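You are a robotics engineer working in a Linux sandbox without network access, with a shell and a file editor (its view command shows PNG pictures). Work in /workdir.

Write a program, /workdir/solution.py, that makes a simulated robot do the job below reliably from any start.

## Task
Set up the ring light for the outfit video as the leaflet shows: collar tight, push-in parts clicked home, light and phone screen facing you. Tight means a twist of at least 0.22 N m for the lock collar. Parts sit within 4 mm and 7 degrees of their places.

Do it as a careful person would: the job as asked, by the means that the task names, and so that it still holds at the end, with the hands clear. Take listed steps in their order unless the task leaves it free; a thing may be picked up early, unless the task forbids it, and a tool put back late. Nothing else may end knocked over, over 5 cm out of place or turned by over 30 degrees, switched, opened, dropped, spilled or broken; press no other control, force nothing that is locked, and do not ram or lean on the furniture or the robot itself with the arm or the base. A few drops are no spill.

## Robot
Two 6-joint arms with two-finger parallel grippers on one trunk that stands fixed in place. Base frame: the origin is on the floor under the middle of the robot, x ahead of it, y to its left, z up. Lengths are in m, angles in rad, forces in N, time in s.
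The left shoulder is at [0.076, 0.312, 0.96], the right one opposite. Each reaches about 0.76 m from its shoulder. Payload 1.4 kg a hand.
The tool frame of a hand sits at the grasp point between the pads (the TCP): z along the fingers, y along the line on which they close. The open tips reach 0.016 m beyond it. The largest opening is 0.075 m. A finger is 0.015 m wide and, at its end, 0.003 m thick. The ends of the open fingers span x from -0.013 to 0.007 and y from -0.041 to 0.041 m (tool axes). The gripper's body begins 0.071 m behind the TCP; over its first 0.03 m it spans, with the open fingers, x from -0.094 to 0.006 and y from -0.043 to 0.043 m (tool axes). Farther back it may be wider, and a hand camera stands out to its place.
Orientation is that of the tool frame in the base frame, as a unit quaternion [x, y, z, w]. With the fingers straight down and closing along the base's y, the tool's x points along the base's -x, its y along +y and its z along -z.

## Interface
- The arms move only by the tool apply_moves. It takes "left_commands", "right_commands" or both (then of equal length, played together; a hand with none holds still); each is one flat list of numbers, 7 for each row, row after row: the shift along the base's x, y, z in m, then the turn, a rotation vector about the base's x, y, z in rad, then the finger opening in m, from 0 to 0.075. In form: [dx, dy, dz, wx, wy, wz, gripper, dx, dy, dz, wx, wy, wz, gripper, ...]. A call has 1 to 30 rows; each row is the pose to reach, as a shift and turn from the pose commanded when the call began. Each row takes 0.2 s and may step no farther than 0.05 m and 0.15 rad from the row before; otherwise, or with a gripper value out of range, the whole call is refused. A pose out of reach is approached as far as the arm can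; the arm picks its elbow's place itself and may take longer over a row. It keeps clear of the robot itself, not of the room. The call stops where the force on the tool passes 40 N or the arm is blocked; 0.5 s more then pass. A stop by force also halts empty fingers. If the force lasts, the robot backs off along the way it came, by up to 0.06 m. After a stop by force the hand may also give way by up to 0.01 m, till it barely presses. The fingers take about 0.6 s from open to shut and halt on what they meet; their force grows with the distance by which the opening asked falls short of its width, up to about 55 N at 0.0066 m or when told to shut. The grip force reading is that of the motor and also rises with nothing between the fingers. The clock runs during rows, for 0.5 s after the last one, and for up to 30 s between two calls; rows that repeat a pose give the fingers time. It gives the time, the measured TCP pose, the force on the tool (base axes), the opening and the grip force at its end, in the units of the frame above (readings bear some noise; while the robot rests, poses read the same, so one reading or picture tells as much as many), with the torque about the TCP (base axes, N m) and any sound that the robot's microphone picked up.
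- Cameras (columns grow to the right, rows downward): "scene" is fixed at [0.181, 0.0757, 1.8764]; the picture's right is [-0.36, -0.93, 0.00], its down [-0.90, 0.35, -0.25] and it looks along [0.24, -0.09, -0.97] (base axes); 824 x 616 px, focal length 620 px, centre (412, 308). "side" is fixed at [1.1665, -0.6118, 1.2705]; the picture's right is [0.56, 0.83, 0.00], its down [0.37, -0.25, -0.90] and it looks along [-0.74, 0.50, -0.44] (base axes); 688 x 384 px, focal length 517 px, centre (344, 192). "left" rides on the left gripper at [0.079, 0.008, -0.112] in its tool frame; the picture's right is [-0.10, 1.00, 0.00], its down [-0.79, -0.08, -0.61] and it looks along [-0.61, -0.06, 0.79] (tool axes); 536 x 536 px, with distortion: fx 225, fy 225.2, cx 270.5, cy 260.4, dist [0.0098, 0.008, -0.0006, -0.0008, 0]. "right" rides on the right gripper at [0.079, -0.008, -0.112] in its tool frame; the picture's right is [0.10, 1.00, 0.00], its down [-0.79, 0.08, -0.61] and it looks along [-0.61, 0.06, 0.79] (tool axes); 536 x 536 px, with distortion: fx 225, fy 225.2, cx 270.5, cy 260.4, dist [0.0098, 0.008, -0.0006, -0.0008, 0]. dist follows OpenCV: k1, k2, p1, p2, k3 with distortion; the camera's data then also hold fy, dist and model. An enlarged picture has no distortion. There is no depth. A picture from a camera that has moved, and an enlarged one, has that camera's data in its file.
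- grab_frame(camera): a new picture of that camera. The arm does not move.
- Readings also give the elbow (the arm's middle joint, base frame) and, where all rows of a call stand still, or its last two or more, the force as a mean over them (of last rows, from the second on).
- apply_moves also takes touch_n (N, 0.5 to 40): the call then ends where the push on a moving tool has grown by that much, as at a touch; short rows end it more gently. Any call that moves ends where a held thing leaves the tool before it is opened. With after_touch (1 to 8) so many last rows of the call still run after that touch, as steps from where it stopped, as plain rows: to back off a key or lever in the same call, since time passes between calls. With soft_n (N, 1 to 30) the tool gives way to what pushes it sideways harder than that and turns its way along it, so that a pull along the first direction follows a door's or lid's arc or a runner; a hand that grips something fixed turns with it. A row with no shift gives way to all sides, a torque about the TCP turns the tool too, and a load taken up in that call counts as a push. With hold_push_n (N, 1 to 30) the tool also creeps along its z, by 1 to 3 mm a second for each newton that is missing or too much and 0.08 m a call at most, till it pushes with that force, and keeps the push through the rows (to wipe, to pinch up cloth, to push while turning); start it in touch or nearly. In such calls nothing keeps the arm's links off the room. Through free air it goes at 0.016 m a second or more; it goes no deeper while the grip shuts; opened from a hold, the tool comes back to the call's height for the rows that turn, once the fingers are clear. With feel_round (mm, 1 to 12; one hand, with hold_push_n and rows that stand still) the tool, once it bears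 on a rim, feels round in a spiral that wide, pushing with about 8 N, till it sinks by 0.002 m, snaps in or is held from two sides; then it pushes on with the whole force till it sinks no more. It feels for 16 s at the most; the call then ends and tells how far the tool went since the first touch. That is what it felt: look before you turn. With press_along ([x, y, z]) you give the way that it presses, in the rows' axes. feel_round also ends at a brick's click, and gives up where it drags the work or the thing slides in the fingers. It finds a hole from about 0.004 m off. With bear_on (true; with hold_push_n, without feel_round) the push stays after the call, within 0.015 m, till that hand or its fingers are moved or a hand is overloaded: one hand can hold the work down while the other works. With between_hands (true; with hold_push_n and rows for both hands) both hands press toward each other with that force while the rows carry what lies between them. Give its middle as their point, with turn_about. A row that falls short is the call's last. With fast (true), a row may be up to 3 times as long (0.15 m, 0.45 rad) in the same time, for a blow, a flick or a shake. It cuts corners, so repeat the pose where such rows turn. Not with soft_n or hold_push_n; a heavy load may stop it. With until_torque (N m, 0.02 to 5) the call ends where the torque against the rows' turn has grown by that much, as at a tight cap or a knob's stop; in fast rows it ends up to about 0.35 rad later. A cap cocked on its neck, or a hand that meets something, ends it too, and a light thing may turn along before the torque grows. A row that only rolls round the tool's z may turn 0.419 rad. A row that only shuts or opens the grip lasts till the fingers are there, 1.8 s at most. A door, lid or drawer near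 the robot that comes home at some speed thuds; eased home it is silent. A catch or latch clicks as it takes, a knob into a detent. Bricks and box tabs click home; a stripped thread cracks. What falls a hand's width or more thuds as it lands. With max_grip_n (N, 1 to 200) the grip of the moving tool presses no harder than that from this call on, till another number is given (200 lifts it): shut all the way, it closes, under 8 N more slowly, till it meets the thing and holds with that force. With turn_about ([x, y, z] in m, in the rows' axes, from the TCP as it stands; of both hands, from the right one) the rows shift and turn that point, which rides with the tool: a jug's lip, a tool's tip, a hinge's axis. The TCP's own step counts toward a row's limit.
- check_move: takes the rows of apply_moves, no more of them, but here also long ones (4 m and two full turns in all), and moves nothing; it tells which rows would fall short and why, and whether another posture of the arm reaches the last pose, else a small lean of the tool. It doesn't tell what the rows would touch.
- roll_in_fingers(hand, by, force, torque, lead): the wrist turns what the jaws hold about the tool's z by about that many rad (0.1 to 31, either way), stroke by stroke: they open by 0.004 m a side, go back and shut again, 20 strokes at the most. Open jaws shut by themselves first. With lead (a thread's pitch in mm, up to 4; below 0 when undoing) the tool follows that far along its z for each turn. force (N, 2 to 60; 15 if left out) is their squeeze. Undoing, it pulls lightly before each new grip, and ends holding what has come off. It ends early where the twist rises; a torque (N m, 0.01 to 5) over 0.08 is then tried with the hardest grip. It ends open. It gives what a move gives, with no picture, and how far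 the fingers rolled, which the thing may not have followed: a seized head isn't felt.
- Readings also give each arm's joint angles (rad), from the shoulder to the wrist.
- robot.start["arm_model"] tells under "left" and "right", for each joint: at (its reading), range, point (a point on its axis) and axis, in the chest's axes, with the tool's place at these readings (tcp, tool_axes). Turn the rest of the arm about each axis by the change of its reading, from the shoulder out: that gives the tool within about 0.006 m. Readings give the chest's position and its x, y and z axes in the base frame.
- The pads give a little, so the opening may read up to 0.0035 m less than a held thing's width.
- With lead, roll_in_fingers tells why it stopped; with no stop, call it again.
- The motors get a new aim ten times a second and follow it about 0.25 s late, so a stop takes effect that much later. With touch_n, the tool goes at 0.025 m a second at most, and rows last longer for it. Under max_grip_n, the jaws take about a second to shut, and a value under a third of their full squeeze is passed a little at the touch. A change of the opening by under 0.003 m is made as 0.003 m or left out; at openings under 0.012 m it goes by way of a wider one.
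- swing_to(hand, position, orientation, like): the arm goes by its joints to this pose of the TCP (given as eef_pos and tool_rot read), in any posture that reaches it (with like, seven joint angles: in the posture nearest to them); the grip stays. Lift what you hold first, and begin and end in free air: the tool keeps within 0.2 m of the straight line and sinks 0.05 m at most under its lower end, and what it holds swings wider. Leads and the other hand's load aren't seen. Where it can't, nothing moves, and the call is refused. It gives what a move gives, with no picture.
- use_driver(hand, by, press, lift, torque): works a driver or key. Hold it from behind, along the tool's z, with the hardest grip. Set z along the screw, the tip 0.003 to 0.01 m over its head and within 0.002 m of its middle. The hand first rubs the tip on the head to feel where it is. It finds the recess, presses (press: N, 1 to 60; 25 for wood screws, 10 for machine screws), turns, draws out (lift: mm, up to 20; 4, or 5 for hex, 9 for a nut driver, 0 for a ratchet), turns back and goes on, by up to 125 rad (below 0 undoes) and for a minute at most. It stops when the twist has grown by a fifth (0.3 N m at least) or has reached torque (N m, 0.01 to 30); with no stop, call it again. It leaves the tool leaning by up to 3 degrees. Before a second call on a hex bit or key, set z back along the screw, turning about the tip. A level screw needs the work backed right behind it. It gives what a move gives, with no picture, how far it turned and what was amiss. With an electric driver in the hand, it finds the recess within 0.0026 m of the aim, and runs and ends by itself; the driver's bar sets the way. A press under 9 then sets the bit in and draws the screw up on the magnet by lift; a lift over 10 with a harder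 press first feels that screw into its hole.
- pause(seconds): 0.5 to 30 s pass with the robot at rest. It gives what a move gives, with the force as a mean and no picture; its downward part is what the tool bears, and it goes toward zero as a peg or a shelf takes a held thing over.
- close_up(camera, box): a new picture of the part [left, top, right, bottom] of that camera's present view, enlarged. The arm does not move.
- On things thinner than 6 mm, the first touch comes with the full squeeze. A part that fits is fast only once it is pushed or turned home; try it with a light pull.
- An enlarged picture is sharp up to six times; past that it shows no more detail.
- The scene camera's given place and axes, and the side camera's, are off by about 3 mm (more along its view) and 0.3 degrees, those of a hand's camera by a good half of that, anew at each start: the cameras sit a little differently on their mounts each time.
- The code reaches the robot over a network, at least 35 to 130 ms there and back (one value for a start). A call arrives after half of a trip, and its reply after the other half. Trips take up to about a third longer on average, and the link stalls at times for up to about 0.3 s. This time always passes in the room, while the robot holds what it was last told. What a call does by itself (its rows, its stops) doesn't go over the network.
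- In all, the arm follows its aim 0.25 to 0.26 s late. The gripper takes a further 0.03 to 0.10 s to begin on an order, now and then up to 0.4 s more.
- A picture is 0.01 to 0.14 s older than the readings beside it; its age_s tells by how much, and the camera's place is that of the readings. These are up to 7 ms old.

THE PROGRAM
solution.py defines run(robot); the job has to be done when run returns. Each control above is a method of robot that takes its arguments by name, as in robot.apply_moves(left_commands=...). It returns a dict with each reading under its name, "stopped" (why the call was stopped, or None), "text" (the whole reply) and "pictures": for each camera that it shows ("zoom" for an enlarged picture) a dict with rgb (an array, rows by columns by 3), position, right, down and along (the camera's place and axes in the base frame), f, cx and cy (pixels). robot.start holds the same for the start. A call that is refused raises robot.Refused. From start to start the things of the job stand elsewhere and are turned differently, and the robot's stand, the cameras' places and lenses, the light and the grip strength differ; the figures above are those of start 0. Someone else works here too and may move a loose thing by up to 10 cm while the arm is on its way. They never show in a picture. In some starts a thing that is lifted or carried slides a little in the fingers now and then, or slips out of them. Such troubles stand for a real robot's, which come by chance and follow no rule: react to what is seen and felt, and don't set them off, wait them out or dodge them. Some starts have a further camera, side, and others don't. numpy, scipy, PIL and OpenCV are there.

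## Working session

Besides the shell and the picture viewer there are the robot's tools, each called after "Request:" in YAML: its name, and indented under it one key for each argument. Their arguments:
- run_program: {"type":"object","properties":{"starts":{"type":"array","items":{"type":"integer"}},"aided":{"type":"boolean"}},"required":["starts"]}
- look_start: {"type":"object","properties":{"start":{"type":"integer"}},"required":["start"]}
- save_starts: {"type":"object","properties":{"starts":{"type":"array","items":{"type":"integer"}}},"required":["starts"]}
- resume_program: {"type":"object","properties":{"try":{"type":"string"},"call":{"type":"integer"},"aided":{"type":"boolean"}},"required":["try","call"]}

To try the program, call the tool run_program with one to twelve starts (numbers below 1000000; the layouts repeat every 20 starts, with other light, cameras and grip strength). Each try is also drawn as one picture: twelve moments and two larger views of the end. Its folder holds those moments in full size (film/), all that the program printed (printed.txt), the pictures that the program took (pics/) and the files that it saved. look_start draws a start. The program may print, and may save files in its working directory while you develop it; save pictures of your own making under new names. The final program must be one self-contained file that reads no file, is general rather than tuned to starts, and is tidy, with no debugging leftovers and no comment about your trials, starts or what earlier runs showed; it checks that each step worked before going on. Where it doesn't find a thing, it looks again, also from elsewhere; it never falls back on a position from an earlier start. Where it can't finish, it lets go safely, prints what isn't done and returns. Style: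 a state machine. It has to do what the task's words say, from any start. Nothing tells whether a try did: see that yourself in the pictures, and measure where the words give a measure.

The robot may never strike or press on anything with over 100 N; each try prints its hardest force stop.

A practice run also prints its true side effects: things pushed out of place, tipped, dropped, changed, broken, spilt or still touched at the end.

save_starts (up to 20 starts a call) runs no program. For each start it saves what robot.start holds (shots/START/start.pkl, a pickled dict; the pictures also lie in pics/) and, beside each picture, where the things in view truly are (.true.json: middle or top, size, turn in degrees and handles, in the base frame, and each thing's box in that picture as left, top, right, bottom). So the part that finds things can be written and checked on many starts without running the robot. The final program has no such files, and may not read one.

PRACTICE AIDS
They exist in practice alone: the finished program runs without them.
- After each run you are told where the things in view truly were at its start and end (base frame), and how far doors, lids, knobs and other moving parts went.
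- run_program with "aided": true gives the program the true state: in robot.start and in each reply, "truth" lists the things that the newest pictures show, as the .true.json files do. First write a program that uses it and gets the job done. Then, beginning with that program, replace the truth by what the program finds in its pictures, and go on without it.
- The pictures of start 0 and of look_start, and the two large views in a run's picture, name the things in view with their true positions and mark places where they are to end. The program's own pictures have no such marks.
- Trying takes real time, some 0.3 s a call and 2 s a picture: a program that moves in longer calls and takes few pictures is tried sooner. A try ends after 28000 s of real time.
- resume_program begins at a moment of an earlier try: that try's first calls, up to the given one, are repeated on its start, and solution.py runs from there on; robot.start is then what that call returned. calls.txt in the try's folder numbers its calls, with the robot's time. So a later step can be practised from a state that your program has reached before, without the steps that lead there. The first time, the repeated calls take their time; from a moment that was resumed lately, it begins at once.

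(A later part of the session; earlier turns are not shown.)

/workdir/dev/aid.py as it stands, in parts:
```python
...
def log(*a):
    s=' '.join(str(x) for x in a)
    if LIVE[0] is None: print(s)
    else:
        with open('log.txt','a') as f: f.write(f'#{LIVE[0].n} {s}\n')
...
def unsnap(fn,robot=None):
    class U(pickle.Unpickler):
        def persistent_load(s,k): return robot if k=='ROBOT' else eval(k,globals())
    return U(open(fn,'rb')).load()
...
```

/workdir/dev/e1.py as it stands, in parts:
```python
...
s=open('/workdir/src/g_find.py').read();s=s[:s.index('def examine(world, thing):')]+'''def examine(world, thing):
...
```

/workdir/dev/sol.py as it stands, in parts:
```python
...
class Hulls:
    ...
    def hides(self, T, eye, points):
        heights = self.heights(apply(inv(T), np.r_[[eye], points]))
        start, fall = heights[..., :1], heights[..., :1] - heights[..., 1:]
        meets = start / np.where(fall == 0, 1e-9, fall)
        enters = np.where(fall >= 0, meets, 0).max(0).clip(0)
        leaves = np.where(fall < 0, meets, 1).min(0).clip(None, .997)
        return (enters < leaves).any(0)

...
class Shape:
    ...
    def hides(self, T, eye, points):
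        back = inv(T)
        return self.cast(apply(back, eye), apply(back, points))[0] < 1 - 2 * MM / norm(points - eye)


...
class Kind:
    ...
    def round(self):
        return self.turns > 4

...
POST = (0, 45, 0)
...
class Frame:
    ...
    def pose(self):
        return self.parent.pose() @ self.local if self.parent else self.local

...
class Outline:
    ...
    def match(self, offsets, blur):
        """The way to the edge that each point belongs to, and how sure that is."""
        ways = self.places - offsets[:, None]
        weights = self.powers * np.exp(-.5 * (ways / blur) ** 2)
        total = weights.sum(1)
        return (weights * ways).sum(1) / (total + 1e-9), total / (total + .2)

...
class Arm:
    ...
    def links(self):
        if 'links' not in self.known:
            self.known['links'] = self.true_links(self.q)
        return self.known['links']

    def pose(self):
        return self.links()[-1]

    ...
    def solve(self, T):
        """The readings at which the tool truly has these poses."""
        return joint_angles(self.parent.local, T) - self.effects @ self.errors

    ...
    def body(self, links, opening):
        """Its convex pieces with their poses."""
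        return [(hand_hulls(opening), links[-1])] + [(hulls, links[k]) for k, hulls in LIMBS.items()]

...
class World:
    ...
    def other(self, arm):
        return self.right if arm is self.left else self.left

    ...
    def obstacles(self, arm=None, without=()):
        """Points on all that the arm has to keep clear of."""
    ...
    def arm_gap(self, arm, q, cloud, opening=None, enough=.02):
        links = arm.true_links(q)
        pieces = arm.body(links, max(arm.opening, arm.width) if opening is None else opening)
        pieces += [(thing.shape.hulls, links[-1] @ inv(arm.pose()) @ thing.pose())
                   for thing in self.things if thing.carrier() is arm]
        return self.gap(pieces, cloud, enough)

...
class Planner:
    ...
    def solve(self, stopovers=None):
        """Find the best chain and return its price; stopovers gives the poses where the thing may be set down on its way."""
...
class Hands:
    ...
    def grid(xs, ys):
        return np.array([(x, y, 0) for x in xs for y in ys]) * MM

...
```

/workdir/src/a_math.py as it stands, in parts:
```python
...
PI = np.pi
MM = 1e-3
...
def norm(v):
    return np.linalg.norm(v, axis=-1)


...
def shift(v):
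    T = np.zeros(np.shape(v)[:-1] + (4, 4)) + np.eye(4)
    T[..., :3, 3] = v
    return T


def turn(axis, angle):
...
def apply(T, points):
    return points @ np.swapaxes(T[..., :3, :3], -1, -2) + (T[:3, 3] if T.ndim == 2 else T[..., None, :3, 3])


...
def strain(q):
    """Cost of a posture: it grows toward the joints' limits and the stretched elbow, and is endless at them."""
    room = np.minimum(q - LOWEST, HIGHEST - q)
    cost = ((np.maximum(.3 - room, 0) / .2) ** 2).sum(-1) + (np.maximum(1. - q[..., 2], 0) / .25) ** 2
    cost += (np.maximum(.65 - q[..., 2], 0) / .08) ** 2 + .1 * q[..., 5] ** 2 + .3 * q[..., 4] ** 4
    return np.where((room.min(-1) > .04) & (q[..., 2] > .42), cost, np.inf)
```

View /workdir/v/b.jpg

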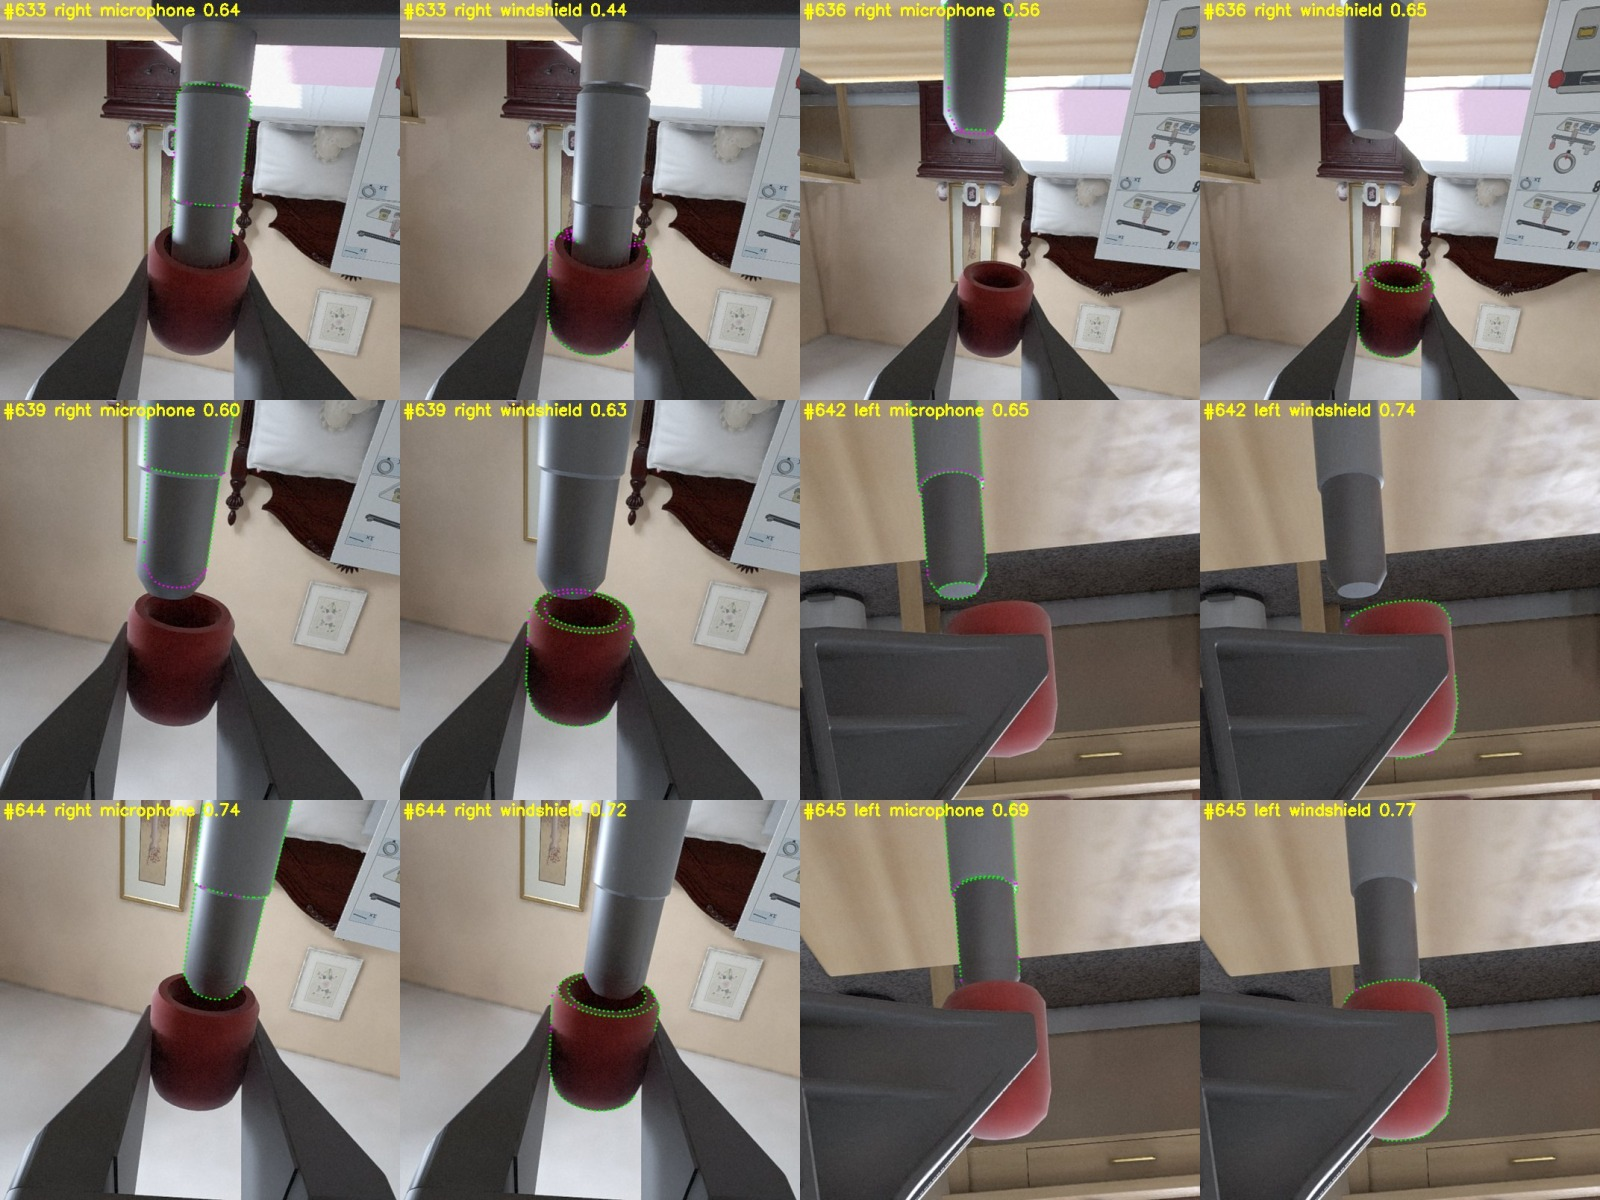

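```bash
cd /workdir/dev; cat > /tmp/e.py <<'EOF'
from aid import *
import re,glob
for f in sorted(glob.glob('/workdir/runs/04[06]*/log.txt')+glob.glob('/workdir/runs/039*/log.txt')):
    for l in open(f):
        m=re.match(r'#(\d+)   move (\w+) \d+ (\w+) (\w+) at \[.*?\] short \[(.*?)\] ([\d.]+)deg',l)
        if m and 'push' not in l and m[3] not in('drag','heave') and m[4] not in ('insert','set_down','screw_down') :
            d=norm(np.array(m[5].split(),float))
            if d>11 or float(m[6])>3.5: print(f.split('/')[3],l[:130].rstrip())
w,thing,cam,f,c=unsnap('/workdir/runs/046_start91/snap/s0756_ring_light.pkl')
base=[t for t in w.things if t.name=='base'][0]
point=apply(base.pose(),np.array([*POST[:2],129])*MM);arm=w.right;print(point,arm.shoulder)
for distance in (.17,.3):
    bearing, dip, lean, far = (grid.ravel() for grid in np.meshgrid(np.radians(np.arange(-180, 180, 15)), np.radians([8,20, 32, 45, 58, 70]), [.1, .35], distance * np.array([1, 1.3, 1.7])))
    ways = np.c_[np.cos(bearing) * np.cos(dip), np.sin(bearing) * np.cos(dip), -np.sin(dip)]
    tools = shift(point - ways * far[:, None]) @ turn(2, bearing) @ turn(1, PI / 2 + dip + lean) @ shift(-arm.mount[:3, 3])
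    q = arm.solve(tools);s=strain(q);cloud,other=w.obstacles(arm),w.left
    screens = [(t.shape, t.pose(),t.name) for t in w.things if t.known] + [(*p,'arm') for p in other.body(other.links(), other.width)]
    for k in np.flatnonzero(np.isfinite(s)):
        eye,near=point - ways[k] * far[k], [point - ways[k] * .035]
        print(np.degrees([bearing[k],dip[k]]).round(),lean[k],'%.2f s%.1f gap %.0f'%(far[k],s[k],1e3*w.arm_gap(arm,q[k],cloud,enough=.04)),[n for sh,T,n in screens if sh.hides(T,eye,np.array(near))[0]],end=' | ')
    print()
EOF
./py /tmp/e.py | cut -c1-6000; grep -n "def strain" -A14 ../src/a_math.py
```

```text
039_start42 #891   move right 8 line get_clear at [ 645. -226.  793.] short [ 2.4  1.6 10.7] 1.3deg F [11.  4. -2.] w38.0
039_start42 #909   move right 6 line take at [ 676. -263.  763.] short [ 2.3  0.1 13.1] 0.7deg F [ 6.  1. -3.] w20.6
039_start42 #1002   move left 6 line take at [619. 256. 920.] short [ 4.7 -0.5 12.1] 1.7deg F [-1.  0. -4.] w31.3
039_start51 #232   move right 6 line take at [ 686. -272.  767.] short [ 4.3 -1.4 10.3] 1.3deg F [ 2. -0. -2.] w39.2
039_start52 #365   move right 5 line line_up at [ 496. -125.  897.] short [ -0.1  -0.4 -11.7] 1.6deg F [ 7.  1. -0.] w31.6
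039_start53 #555   move right 28 travel visit at [ 625. -309.  842.] short [ -2.6   3.4 -12.5] 1.3deg F [-2. -0.  0.] w38.6
039_start53 #557   move right 15 travel grip at [ 575. -312.  775.] short [ 3.2 -2.6 11.2] 1.5deg F [ 4. -1. -2.] w53.6
039_start54 #44   move right 6 line take at [ 621. -152.  783.] short [ 4.4  1.2 10.1] 1.3deg F [ 0.  0. -3.] w39.1
039_start54 #357   move right 21 travel visit at [ 563. -337.  808.] short [8.8 0.6 8.8] 2.3deg F [-5.  1.  2.] w42.9
039_start54 #654   move left 20 travel line_up at [ 499.  -30. 1078.] short [ -1.8  -1.5 -18.6] 1.4deg F [ 4. -3.  0.] w31.9
039_start54 #656   move left 9 line line_up at [ 497.  -36. 1027.] short [-1.2  2.4 12.1] 1.1deg F [ 5. -3.  1.] w31.9
040_start45 #362   move right 16 travel line_up at [ 544. -165.  926.] short [ -2.5   0.7 -14.6] 1.6deg F [2. 0. 0.] w36.6
040_start45 #364   move right 8 line line_up at [ 541. -163.  881.] short [ 0.5 -1.4 10.9] 1.1deg F [ 2. -0.  0.] w36.6
040_start59 #42   move right 6 line take at [ 637. -128.  780.] short [ 4.5  1.3 13.4] 1.3deg F [ 5.  2. -3.] w49.0
040_start62 #37   move right 28 travel park at [ 131. -472. 1114.] short [ -2.8   0.1 -13.9] 2.2deg F [ 1. -2.  2.] w75.1
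040_start62 #109   move right 8 line let_go at [ 588. -392.  806.] short [-6.3 -0.6 -9.2] 1.5deg F [-4.  1.  0.] w48.9
040_start62 #114   move right 16 travel grip at [501. -74. 802.] short [ 9.3  2.8 11.4] 1.6deg F [-1.  0. -1.] w45.9
040_start62 #703   move right 25 travel park at [ 132. -471. 1106.] short [ -5.   -0.9 -10.6] 1.3deg F [ 1. -1.  2.] w60.5
040_start62 #803   move left 6 line take at [629. 249. 921.] short [ 2.7  0.3 11.1] 1.3deg F [-1.  1. -4.] w32.9
046_start80 #583   move right 6 line take at [ 639. -180.  772.] short [ 5.8  0.  12.8] 1.8deg F [ 0. -0. -1.] w18.6
046_start80 #619   move right 6 line take at [ 575. -356.  780.] short [ 5.4 -1.7  9.6] 1.1deg F [-1. -0. -2.] w35.0
046_start80 #635   move right 4 travel line_up at [ 479. -257.  962.] short [-11.   -2.5 -20.4] 4.8deg F [ 1.  0. -3.] w33.9
046_start86 #642   move right 6 line take at [606. 145. 915.] short [ 2.   3.1 19.7] 2.1deg F [-0. -0. -3.] w32.9
046_start87 #428   move left 4 line line_up at [518.  -6. 897.] short [ -2.9   1.2 -14.5] 1.3deg F [-3.  1. -2.] w31.0
046_start87 #454   move right 18 travel line_up at [515. -14. 926.] short [ -4.6  -0.8 -15.8] 1.4deg F [-8. -5. -3.] w35.9
046_start87 #456   move right 9 line line_up at [510. -15. 879.] short [ 0.5 -0.1 11.3] 1.1deg F [5. 2. 0.] w35.9
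046_start88 #121   move right 19 travel visit at [ 514. -180.  813.] short [7.3 1.5 9.3] 1.9deg F [-2. -1.  1.] w67.2
046_start89 #478   move left 8 line let_go at [ 383. -142.  782.] short [-45.9 -16.1  24.6] 0.3deg F [ 1. -4.  0.] w42.8
046_start89 #482   move left 8 line get_clear at [ 382. -141.  780.] short [-45.9 -16.4  25.5] 0.1deg F [-0. -2. -1.] w60.7
046_start91 #814   move left 21 travel visit at [487.  94. 996.] short [-43.2 -93.7 -77.6] 18.2deg F [ 2. 15. 22.] w65.2
046_start91 #821   move left 12 travel visit at [334. 193. 820.] short [41.3 90.5 78.2] 17.6deg F [ 2. -1. -1.] w67.0
046_start91 #845   move left 21 travel visit at [488.  48. 958.] short [-43.8 -46.6 -39.9] 11.8deg F [ 7. 11. 13.] w65.9
046_start91 #852   move left 10 travel visit at [331. 238. 858.] short [44.7 45.5 39.9] 11.6deg F [ 2.  0. -0.] w67.0
046_start91 #887   move left 21 travel visit at [469.  47. 953.] short [-24.7 -45.4 -34.8] 6.4deg F [-0. 16. 11.] w73.8
046_start91 #894   move left 19 travel park at [ 210.  417. 1086.] short [25.  47.2 33.9] 6.6deg F [2. 2. 3.] w75.1
046_start91 #900   move right 21 travel grip at [460. -54. 843.] short [ -9.9 -13.9 -21.3] 4.7deg F [-7. -0.  8.] w46.8
046_start91 #902   move right 6 line grip at [500. -57. 847.] short [-26.1 -13.5 -49.1] 6.4deg F [-8. -0. 19.] w47.0
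046_start91 #906   move right 8 line get_clear at [441. -78. 773.] short [ 3.5 10.6 63.6] 3.3deg F [ 6.  6. -5.] w65.3
046_start91 #907   move right 21 travel park at [ 197. -485. 1118.] short [32.9 17.2  6.3] 7.9deg F [ 0.  1. -3.] w65.0
046_start91 #928   move right 28 travel grip at [ 472. -113.  838.] short [ -9.7   4.5 -16.8] 3.3deg F [-4. -3.  8.] w47.2
046_start91 #930   move right 6 line grip at [ 478. -107.  833.] short [-17.3  20.  -35.3] 3.2deg F [ -3. -13.  24.] w47.3
046_start91 #933   move right 11 line grip at [ 480. -113.  835.] short [-21.5  39.9 -54.5] 3.8deg F [4. 1. 0.] w47.2
046_start91 #934   move right 2 settle grip at [ 480. -108.  833.] short [-27.6  31.3 -51.6] 5.1deg F [  3. -17.  25.] w47.7
046_start91 #936   move right 2 settle grip at [ 479. -115.  834.] short [-25.3  39.3 -53.7] 6.5deg F [ 6. -0.  1.] w47.0
046_start91 #937   move right 2 settle grip at [ 492. -106.  834.] short [-39.7  30.7 -52. ] 8.2deg F [  2. -16.  23.] w47.0
046_start91 #942   move right 8 line get_clear at [525. -52. 809.] short [  1.  -30.2  34.9] 5.3deg F [ 9.  3. -3.] w63.7
046_start91 #943   move right 30 travel park at [ 186. -469. 1111.] short [43.8  1.7 13.5] 8.7deg F [ 0.  1. -2.] w64.3
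046_start97 #49   move right 6 line take at [ 704. -332.  775.] short [ 4.6 -2.  12.3] 1.4deg F [ 2. -1. -2.] w20.7
[ 0.48 -0.04  0.86] [ 0.06 -0.3   0.96]
[-30.   8.] 0.1 0.17 s1.0 gap -3 [] | [-30.   8.] 0.1 0.22 s1.3 gap 24 [] | [-30.   8.] 0.35 0.17 s0.5 gap -10 [] | [-30.   8.] 0.35 0.22 s0.6 gap 20 [] | [-30.   8.] 0.35 0.29 s0.9 gap 12 [] | [-15.   8.] 0.1 0.17 s0.4 gap -1 [] | [-15.   8.] 0.1 0.22 s0.6 gap 25 [] | [-15.   8.] 0.1 0.29 s1.0 gap 13 [] | [-15.   8.] 0.35 0.17 s0.2 gap -3 [] | [-15.   8.] 0.35 0.22 s0.3 gap 23 [] | [-15.   8.] 0.35 0.29 s0.5 gap 13 [] | [0. 8.] 0.1 0.17 s0.1 gap 2 [] | [0. 8.] 0.1 0.22 s0.2 gap 22 [] | [0. 8.] 0.1 0.29 s0.4 gap 9 [] | [0. 8.] 0.35 0.17 s0.1 gap 1 [] | [0. 8.] 0.35 0.22 s0.1 gap 20 [] | [0. 8.] 0.35 0.29 s0.2 gap 13 [] | [15.  8.] 0.1 0.17 s0.0 gap -1 [] | [15.  8.] 0.1 0.22 s0.0 gap 16 [] | [15.  8.] 0.1 0.29 s0.1 gap 10 [] | [15.  8.] 0.35 0.17 s0.0 gap -2 [] | [15.  8.] 0.35 0.22 s0.0 gap 19 [] | [15.  8.] 0.35 0.29 s0.0 gap 13 [] | [30.  8.] 0.1 0.17 s0.0 gap -2 [] | [30.  8.] 0.1 0.22 s0.0 gap 16 [] | [30.  8.] 0.1 0.29 s0.3 gap 27 [] | [30.  8.] 0.35 0.17 s0.0 gap -20 [] | [30.  8.] 0.35 0.22 s0.0 gap 14 [] | [30.  8.] 0.35 0.29 s0.0 gap 21 [] | [45.  8.] 0.1 0.17 s0.0 gap -4 [] | [45.  8.] 0.1 0.22 s0.0 gap 17 [] | [45.  8.] 0.1 0.29 s0.1 gap 40 [] | [45.  8.] 0.35 0.17 s0.0 gap -21 [] | [45.  8.] 0.35 0.22 s0.0 gap 15 [] | [45.  8.] 0.35 0.29 s0.0 gap 40 [] | [60.  8.] 0.1 0.17 s0.1 gap -7 [] | [60.  8.] 0.1 0.22 s0.2 gap 3 [] | [60.  8.] 0.1 0.29 s0.4 gap 33 [] | [60.  8.] 0.35 0.17 s0.1 gap -11 [] | [60.  8.] 0.35 0.22 s0.1 gap 7 [] | [60.  8.] 0.35 0.29 s0.2 gap 29 [] | [75.  8.] 0.1 0.17 s0.4 gap -6 [] | [75.  8.] 0.1 0.22 s0.6 gap 0 [] | [75.  8.] 0.1 0.29 s1.1 gap 28 [] | [75.  8.] 0.35 0.17 s0.2 gap -12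 [] | [75.  8.] 0.35 0.22 s0.3 gap 4 [] | [75.  8.] 0.35 0.29 s0.5 gap 1 [] | [90.  8.] 0.1 0.17 s1.1 gap 6 ['windshield', 'microphone'] | [90.  8.] 0.1 0.22 s1.5 gap 15 ['windshield', 'microphone'] | [90.  8.] 0.35 0.17 s0.5 gap -12 ['windshield', 'microphone'] | [90.  8.] 0.35 0.22 s0.6 gap 14 ['windshield', 'microphone'] | [90.  8.] 0.35 0.29 s0.7 gap 6 ['windshield', 'microphone'] | [105.   8.] 0.35 0.17 s0.8 gap -12 [] | [-45.  20.] 0.35 0.17 s2.2 gap -30 [] | [-30.  20.] 0.1 0.17 s0.5 gap -10 [] | [-30.  20.] 0.1 0.22 s0.6 gap -6 [] | [-30.  20.] 0.35 0.17 s0.3 gap -21 [] | [-30.  20.] 0.35 0.22 s0.3 gap -7 [] | [-30.  20.] 0.35 0.29 s0.6 gap 2 [] | [-15.  20.] 0.1 0.17 s0.2 gap -11 [] | [-15.  20.] 0.1 0.22 s0.3 gap -5 [] | [-15.  20.] 0.1 0.29 s0.5 gap -11 [] | [-15.  20.] 0.35 0.17 s0.1 gap -14 [] | [-15.  20.] 0.35 0.22 s0.2 gap -8 [] | [-15.  20.] 0.35 0.29 s0.2 gap -4 [] | [ 0. 20.] 0.1 0.17 s0.1 gap -11 [] | [ 0. 20.] 0.1 0.22 s0.1 gap -5 [] | [ 0. 20.] 0.1 0.29 s0.2 gap 29 [] | [ 0. 20.] 0.35 0.17 s0.0 gap -24 [] | [ 0. 20.] 0.35 0.22 s0.1 gap -7 [] | [ 0. 20.] 0.35 0.29 s0.1 gap 17 [] | [15. 20.] 0.1 0.17 s0.0 gap -11 [] | [15. 20.] 0.1 0.22 s0.0 gap -5 [] | [15. 20.] 0.1 0.29 s0.0 gap 21 [] | [15. 20.] 0.35 0.17 s0.0 gap -28 [] | [15. 20.] 0.35 0.22 s0.0 gap -5 [] | [15. 20.] 0.35 0.29 s0.0 gap 11 [] | [30. 20.] 0.1 0.17 s0.0 gap -16 [] | [30. 20.] 0.1 0.22 s0.0 gap -8 [] | [30. 20.] 0.1 0.29 s0.0 gap 18 [] | [30. 20.] 0.35 0.17 s0.0 gap -31 [] | [30. 20.] 0.35 0.22 s0.0 gap -15 [] | [30. 20.] 0.35 0.29 s0.0 gap 5 [] | [45. 20.] 0.1 0.17 s0.0 gap -12 [] | [45. 20.] 0.1 0.22 s0.0 gap -9 [] | [45. 20.] 0.1 0.29 s0.0 gap 19 [] | [45. 20.] 0.35 0.17 s0.0 gap -31 [] | [45. 20.] 0.35 0.22 s0.0 gap -8 [] | [45. 20.] 0.35 0.29 s0.0 gap 8 [] | [60. 20.] 0.1 0.17 s0.1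 gap -11 [] | [60. 20.] 0.1 0.22 s0.1 gap -9 [] | [60. 20.] 0.1 0.29 s0.2 gap 24 [] | [60. 20.] 0.35 0.17 s0.0 gap -12 [] | [60. 20.] 0.35 0.22 s0.1 gap -7 [] | [60. 20.] 0.35 0.29 s0.1 gap 7 [] | [75. 20.] 0.1 0.17 s0.2 gap -6 [] | [75. 20.] 0.1 0.22 s0.3 gap -5 [] | [75. 20.] 0.1 0.29 s0.5 gap 33 [] | [75. 20.] 0.35 0.17 s0.1 gap -12 [] | [75. 20.] 0.35 0.22 s0.2 gap -6 [] | [75. 20.] 0.35 0.29 s0.2 gap 16 [] | [90. 20.] 0.1 0.17 s0.5 gap -6 ['windshield'] | [90. 20.] 0.1 0.22 s0.6 gap 12 ['windshield'] | [90. 20.] 0.1 0.29 s1.1 gap 35 ['windshield'] | [90. 20.] 0.35 0.17 s0.3 gap -14 ['windshield'] | [90. 20.] 0.35 0.22 s0.3 gap 9 ['windshield'] | [90. 20.] 0.35 0.29 s0.4 gap 20 ['windshield'] | [105.  20.] 0.1 0.17 s1.8 gap -6 [] | [105.  20.] 0.35 0.17 s0.4 gap -14 [] | [105.  20.] 0.35 0.22 s2.5 gap 5 [] | [-45.  32.] 0.35 0.17 s2.7 gap -34 [] | [-30.  32.] 0.1 0.17 s0.3 gap -26 [] | [-30.  32.] 0.1 0.22 s0.3 gap -15 [] | [-30.  32.] 0.1 0.29 s2.3 gap -33 [] | [-30.  32.] 0.35 0.17 s0.2 gap -35 [] | [-30.  32.] 0.35 0.22 s0.2 gap -27 [] | [-30.  32.] 0.35 0.29 s1.2 gap -31 [] | [-15.  32.] 0.1 0.17 s0.1 gap -30 [] | [-15.  32.] 0.1 0.22 s0.2 gap -22 [] | [-15.  32.] 0.1 0.29 s0.2 gap -29 [] | [-15.  32.] 0.35 0.17 s0.1 gap -34 [] | [-15.  32.] 0.35 0.22 s0.1 gap -28 [] | [-15.  32.] 0.35 0.29 s0.1 gap -33 [] | [ 0. 32.] 0.1 0.17 s0.0 gap -29 [] | [ 0. 32.] 0.1 0.22 s0.1 gap -22 [] | [ 0. 32.] 0.1 0.29 s0.1 gap -15 [] | [ 0. 32.] 0.35 0.17 s0.0 gap -32 [] | [ 0. 32.] 0.35 0.22 s0.0 gap -33 [] | [ 0. 32.] 0.35 0.29 s0.1 gap -20 [] | [15. 32.] 0.1 0.17 s0.0 gap -31 [] | [15. 32.] 0.1 0.22 s0.0 gap -26 [] | [15. 32.] 0.1 0.29 s0.0 gap -7 [] | [15. 32.] 0.35 0.17 s0.0 gap -34 [] | [15. 32.] 0.35 0.22 s0.0 gap -27 [] | [15. 32.] 0.35 0.29 s0.0 gap -20 [] | [30. 32.] 0.1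 0.17 s0.0 gap -31 [] | [30. 32.] 0.1 0.22 s0.0 gap -19 [] | [30. 32.] 0.1 0.29 s0.0 gap -4 [] | [30. 32.] 0.35 0.17 s0.0 gap -34 [] | [30. 32.] 0.35 0.22 s0.0 gap -31 [] | [30. 32.] 0.35 0.29 s0.0 gap -11 [] | [45. 32.] 0.1 0.17 s0.0 gap -30 [] | [45. 32.] 0.1 0.22 s0.0 gap -25 [] | [45. 32.] 0.1 0.29 s0.0 gap -2 [] | [45. 32.] 0.35 0.17 s0.0 gap -34 [] | [45. 32.] 0.35 0.22 s0.0 gap -31 [] | [45. 32.] 0.35 0.29 s0.0 gap -11 [] | [60. 32.] 0.1 0.17 s0.0 gap -26 [] | [60. 32.] 0.1 0.22 s0.0 gap -10 [] | [60. 32.] 0.1 0.29 s0.1 gap -10 [] | [60. 32.] 0.35 0.17 s0.0 gap -30 [] | [60. 32.] 0.35 0.22 s0.0 gap -25 [] | [60. 32.] 0.35 0.29 s0.1 gap -12 [] | [75. 32.] 0.1 0.17 s0.1 gap -21 [] | [75. 32.] 0.1 0.22 s0.2 gap -6 [] | [75. 32.] 0.1 0.29
[-30.   8.] 0.35 0.30 s1.3 gap 7 [] | [-15.   8.] 0.1 0.30 s1.1 gap 10 [] | [-15.   8.] 0.35 0.30 s0.5 gap 14 [] | [-15.   8.] 0.35 0.39 s0.7 gap -5 [] | [0. 8.] 0.1 0.30 s0.5 gap 10 [] | [0. 8.] 0.1 0.39 s1.1 gap 40 [] | [0. 8.] 0.35 0.30 s0.2 gap 14 [] | [0. 8.] 0.35 0.39 s0.5 gap 40 [] | [15.  8.] 0.1 0.30 s0.1 gap 11 [] | [15.  8.] 0.1 0.39 s0.5 gap 37 [] | [15.  8.] 0.35 0.30 s0.0 gap 14 [] | [15.  8.] 0.35 0.39 s0.1 gap 38 [] | [15.  8.] 0.35 0.51 s0.7 gap 40 [] | [30.  8.] 0.1 0.30 s0.5 gap 19 [] | [30.  8.] 0.1 0.39 s1.5 gap 21 [] | [30.  8.] 0.35 0.30 s0.0 gap 14 [] | [30.  8.] 0.35 0.39 s0.5 gap 24 [] | [30.  8.] 0.35 0.51 s1.6 gap 40 [] | [45.  8.] 0.1 0.30 s0.2 gap 40 [] | [45.  8.] 0.1 0.39 s0.9 gap 22 [] | [45.  8.] 0.35 0.30 s0.0 gap 40 [] | [45.  8.] 0.35 0.39 s0.1 gap 25 [] | [45.  8.] 0.35 0.51 s0.8 gap 40 [] | [60.  8.] 0.1 0.30 s0.4 gap 37 [] | [60.  8.] 0.1 0.39 s1.2 gap 40 [] | [60.  8.] 0.35 0.30 s0.2 gap 31 [] | [60.  8.] 0.35 0.39 s0.5 gap 40 [] | [75.  8.] 0.1 0.30 s1.3 gap 29 [] | [75.  8.] 0.35 0.30 s0.5 gap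 7 [] | [75.  8.] 0.35 0.39 s0.7 gap 40 [] | [90.  8.] 0.35 0.30 s0.7 gap 8 ['windshield', 'microphone'] | [-30.  20.] 0.35 0.30 s0.9 gap -1 [] | [-15.  20.] 0.1 0.30 s0.5 gap -11 [] | [-15.  20.] 0.1 0.39 s1.5 gap -14 [] | [-15.  20.] 0.35 0.30 s0.3 gap -7 [] | [-15.  20.] 0.35 0.39 s0.4 gap -14 [] | [ 0. 20.] 0.1 0.30 s0.2 gap 40 [] | [ 0. 20.] 0.1 0.39 s0.5 gap 40 [] | [ 0. 20.] 0.35 0.30 s0.1 gap 23 [] | [ 0. 20.] 0.35 0.39 s0.2 gap 40 [] | [ 0. 20.] 0.35 0.51 s1.5 gap 40 [] | [15. 20.] 0.1 0.30 s0.0 gap 29 [] | [15. 20.] 0.1 0.39 s0.1 gap 40 [] | [15. 20.] 0.1 0.51 s1.7 gap 40 [] | [15. 20.] 0.35 0.30 s0.0 gap 15 [] | [15. 20.] 0.35 0.39 s0.1 gap 40 [] | [15. 20.] 0.35 0.51 s0.3 gap 40 [] | [30. 20.] 0.1 0.30 s0.0 gap 24 [] | [30. 20.] 0.1 0.39 s0.0 gap 40 [] | [30. 20.] 0.1 0.51 s0.0 gap 40 [] | [30. 20.] 0.35 0.30 s0.0 gap 8 [] | [30. 20.] 0.35 0.39 s0.0 gap 40 [] | [30. 20.] 0.35 0.51 s0.0 gap 40 [] | [45. 20.] 0.1 0.30 s0.0 gap 25 [] | [45. 20.] 0.1 0.39 s0.1 gap 40 [] | [45. 20.] 0.1 0.51 s1.4 gap 40 [] | [45. 20.] 0.35 0.30 s0.0 gap 12 [] | [45. 20.] 0.35 0.39 s0.0 gap 40 [] | [45. 20.] 0.35 0.51 s0.2 gap 40 [] | [60. 20.] 0.1 0.30 s0.2 gap 31 [] | [60. 20.] 0.1 0.39 s0.4 gap 40 [] | [60. 20.] 0.35 0.30 s0.1 gap 11 [] | [60. 20.] 0.35 0.39 s0.2 gap 40 [] | [60. 20.] 0.35 0.51 s1.2 gap 40 [] | [75. 20.] 0.1 0.30 s0.5 gap 40 [] | [75. 20.] 0.1 0.39 s0.8 gap 40 [] | [75. 20.] 0.35 0.30 s0.3 gap 20 [] | [75. 20.] 0.35 0.39 s0.4 gap 40 [] | [90. 20.] 0.1 0.30 s1.7 gap 40 ['windshield'] | [90. 20.] 0.35 0.30 s0.4 gap 21 ['windshield'] | [-30.  32.] 0.35 0.30 s1.7 gap -33 [] | [-15.  32.] 0.1 0.30 s0.2 gap -32 [] | [-15.  32.] 0.1 0.39 s1.2 gap -28 [] | [-15.  32.] 0.35 0.30 s0.1 gap -35 [] | [-15.  32.] 0.35 0.39 s0.8 gap -27 [] | [ 0. 32.] 0.1 0.30 s0.1 gap -14 []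 | [ 0. 32.] 0.1 0.39 s0.2 gap 9 [] | [ 0. 32.] 0.35 0.30 s0.1 gap -18 [] | [ 0. 32.] 0.35 0.39 s0.1 gap -9 [] | [15. 32.] 0.1 0.30 s0.0 gap -5 [] | [15. 32.] 0.1 0.39 s0.0 gap 33 [] | [15. 32.] 0.1 0.51 s0.2 gap 40 [] | [15. 32.] 0.35 0.30 s0.0 gap -13 [] | [15. 32.] 0.35 0.39 s0.0 gap 26 [] | [15. 32.] 0.35 0.51 s0.4 gap 40 [] | [30. 32.] 0.1 0.30 s0.0 gap -4 [] | [30. 32.] 0.1 0.39 s0.0 gap 40 [] | [30. 32.] 0.1 0.51 s0.0 gap 40 [] | [30. 32.] 0.35 0.30 s0.0 gap -12 [] | [30. 32.] 0.35 0.39 s0.0 gap 33 [] | [30. 32.] 0.35 0.51 s0.0 gap 40 [] | [45. 32.] 0.1 0.30 s0.0 gap 5 [] | [45. 32.] 0.1 0.39 s0.0 gap 40 [] | [45. 32.] 0.1 0.51 s0.1 gap 40 [] | [45. 32.] 0.35 0.30 s0.0 gap -12 [] | [45. 32.] 0.35 0.39 s0.0 gap 34 [] | [45. 32.] 0.35 0.51 s0.2 gap 40 [] | [60. 32.] 0.1 0.30 s0.1 gap -2 [] | [60. 32.] 0.1 0.39 s0.2 gap 40 [] | [60. 32.] 0.35 0.30 s0.1 gap -9 [] | [60. 32.] 0.35 0.39 s0.1 gap 40 [] | [75. 32.] 0.1 0.30 s0.2 gap 9 [] | [75. 32.] 0.1 0.39 s0.5 gap 40 [] | [75. 32.] 0.35 0.30 s0.1 gap -9 [] | [75. 32.] 0.35 0.39 s0.3 gap 40 [] | [90. 32.] 0.1 0.30 s1.1 gap 18 [] | [90. 32.] 0.35 0.30 s0.6 gap 11 [] | [-15.  45.] 0.1 0.30 s0.1 gap -35 [] | [-15.  45.] 0.35 0.30 s0.6 gap -32 [] | [ 0. 45.] 0.1 0.30 s0.1 gap -31 [] | [ 0. 45.] 0.1 0.39 s0.1 gap -26 [] | [ 0. 45.] 0.35 0.30 s0.0 gap -35 [] | [ 0. 45.] 0.35 0.39 s1.0 gap -30 [] | [15. 45.] 0.1 0.30 s0.0 gap -30 [] | [15. 45.] 0.1 0.39 s0.0 gap -11 [] | [15. 45.] 0.35 0.30 s0.0 gap -28 [] | [15. 45.] 0.35 0.39 s0.1 gap -29 [] | [30. 45.] 0.1 0.30 s0.0 gap -30 [] | [30. 45.] 0.1 0.39 s0.0 gap -4 [] | [30. 45.] 0.1 0.51 s1.0 gap 40 [] | [30. 45.] 0.35 0.30 s0.0 gap -29 [] | [30. 45.] 0.35 0.39 s0.0 gap -13 [] | [45. 45.] 0.1 0.30 s0.0 gap -24 [] | [45. 45.] 0.1 0.39 s0.0 gap 3 [] | [45. 45.] 0.35 0.30 s0.0 gap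 -31 [] | [45. 45.] 0.35 0.39 s0.0 gap 0 [] | [60. 45.] 0.1 0.30 s0.0 gap -12 [] | [60. 45.] 0.1 0.39 s0.1 gap 12 [] | [60. 45.] 0.35 0.30 s0.0 gap -13 [] | [60. 45.] 0.35 0.39 s0.6 gap 2 [] | [75. 45.] 0.1 0.30 s0.1 gap -12 [] | [75. 45.] 0.35 0.30 s0.2 gap -10 [] | [15. 58.] 0.1 0.30 s1.3 gap -33 [] | [30. 58.] 0.1 0.30 s0.5 gap -33 [] | [45. 58.] 0.1 0.30 s0.7 gap -30 [] | [60. 58.] 0.1 0.30 s2.4 gap -31 ['ring light'] | 
162:def strain(q):
163-    """Cost of a posture: it grows toward the joints' limits and the stretched elbow, and is endless at them."""
164-    room = np.minimum(q - LOWEST, HIGHEST - q)
165-    cost = ((np.maximum(.3 - room, 0) / .2) ** 2).sum(-1) + (np.maximum(1. - q[..., 2], 0) / .25) ** 2
166-    cost += (np.maximum(.65 - q[..., 2], 0) / .08) ** 2 + .1 * q[..., 5] ** 2 + .3 * q[..., 4] ** 4
167-    return np.where((room.min(-1) > .04) & (q[..., 2] > .42), cost, np.inf)
```

```bash
cd /workdir; wc -l src/*.py; cat dev/build.py; cat dev/ed.py; cat dev/x10.py
```

```text
   167 src/a_math.py
   367 src/b_shapes.py
   344 src/c_world.py
   219 src/d_arm.py
   250 src/e_scene.py
   206 src/f_plan.py
   284 src/g_find.py
   293 src/h_work.py
   262 src/i_slide.py
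    89 src/j_screw.py
   255 src/k_job.py
  2736 total
"""join src/*.py -> dev/sol.py ; with an argument also write solution.py (final, or src + aid + dev/<name>.py); build.py xN RUN CALL: resume from that snapshot"""
import glob,sys
t='\n\n'.join(open(f).read() for f in sorted(glob.glob('/workdir/src/*.py')))
open('/workdir/dev/sol.py','w').write(t+'\nlog=print\n')
if len(sys.argv)>1:
    if sys.argv[1]=='final': open('/workdir/solution.py','w').write(''.join(l for l in t.splitlines(True) if not l.lstrip().startswith('log(')))
    else:
        strip=lambda s:''.join(l for l in s.splitlines(True) if not l.startswith(('from sol import','from aid import')))
        res=None
        if len(sys.argv)>3: res=(glob.glob(f'/workdir/runs/{sys.argv[2]}*/snap/r{int(sys.argv[3]):04d}*')[0],int(sys.argv[3]));print(res)
        open('/workdir/solution.py','w').write(t+'\n\n'+strip(open('/workdir/dev/aid.py').read())+f'\n\nRESUME={res!r}\n'+strip(open(f'/workdir/dev/{sys.argv[1]}.py').read()))
def sub(fn,a,b):
    fn='/workdir/src/'+fn+('' if fn.endswith('.py') else '.py') if '/' not in fn else fn
    t=open(fn).read(); assert t.count(a)>=1,(fn,a); open(fn,'w').write(t.replace(a,b,1))
def span(fn,a,b,new):
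    """replace from a up to (not including) b ; b=None: to the end"""
    fn='/workdir/src/'+fn+('' if fn.endswith('.py') else '.py') if '/' not in fn else fn
    t=open(fn).read();i=t.index(a);j=t.index(b,i+1) if b else len(t);open(fn,'w').write(t[:i]+new+t[j:])
T0=[0]
def STATE_HOOK(A,state):
    w=A.world
    if state.__name__ not in('choose','tick_off'): snap((A,state.__name__),'r%04d_%s'%(w.robot.n,state.__name__))
    return 'STATE %s %s t %s wall %.0f'%(state.__name__,A.part.name if A.part else '',w.robot.moved.get('clock'),time.time()-T0[0])
def run(robot):
    T0[0]=time.time();Assembly(Rec(robot)).run();log('END wall %.0f'%(time.time()-T0[0]))
```

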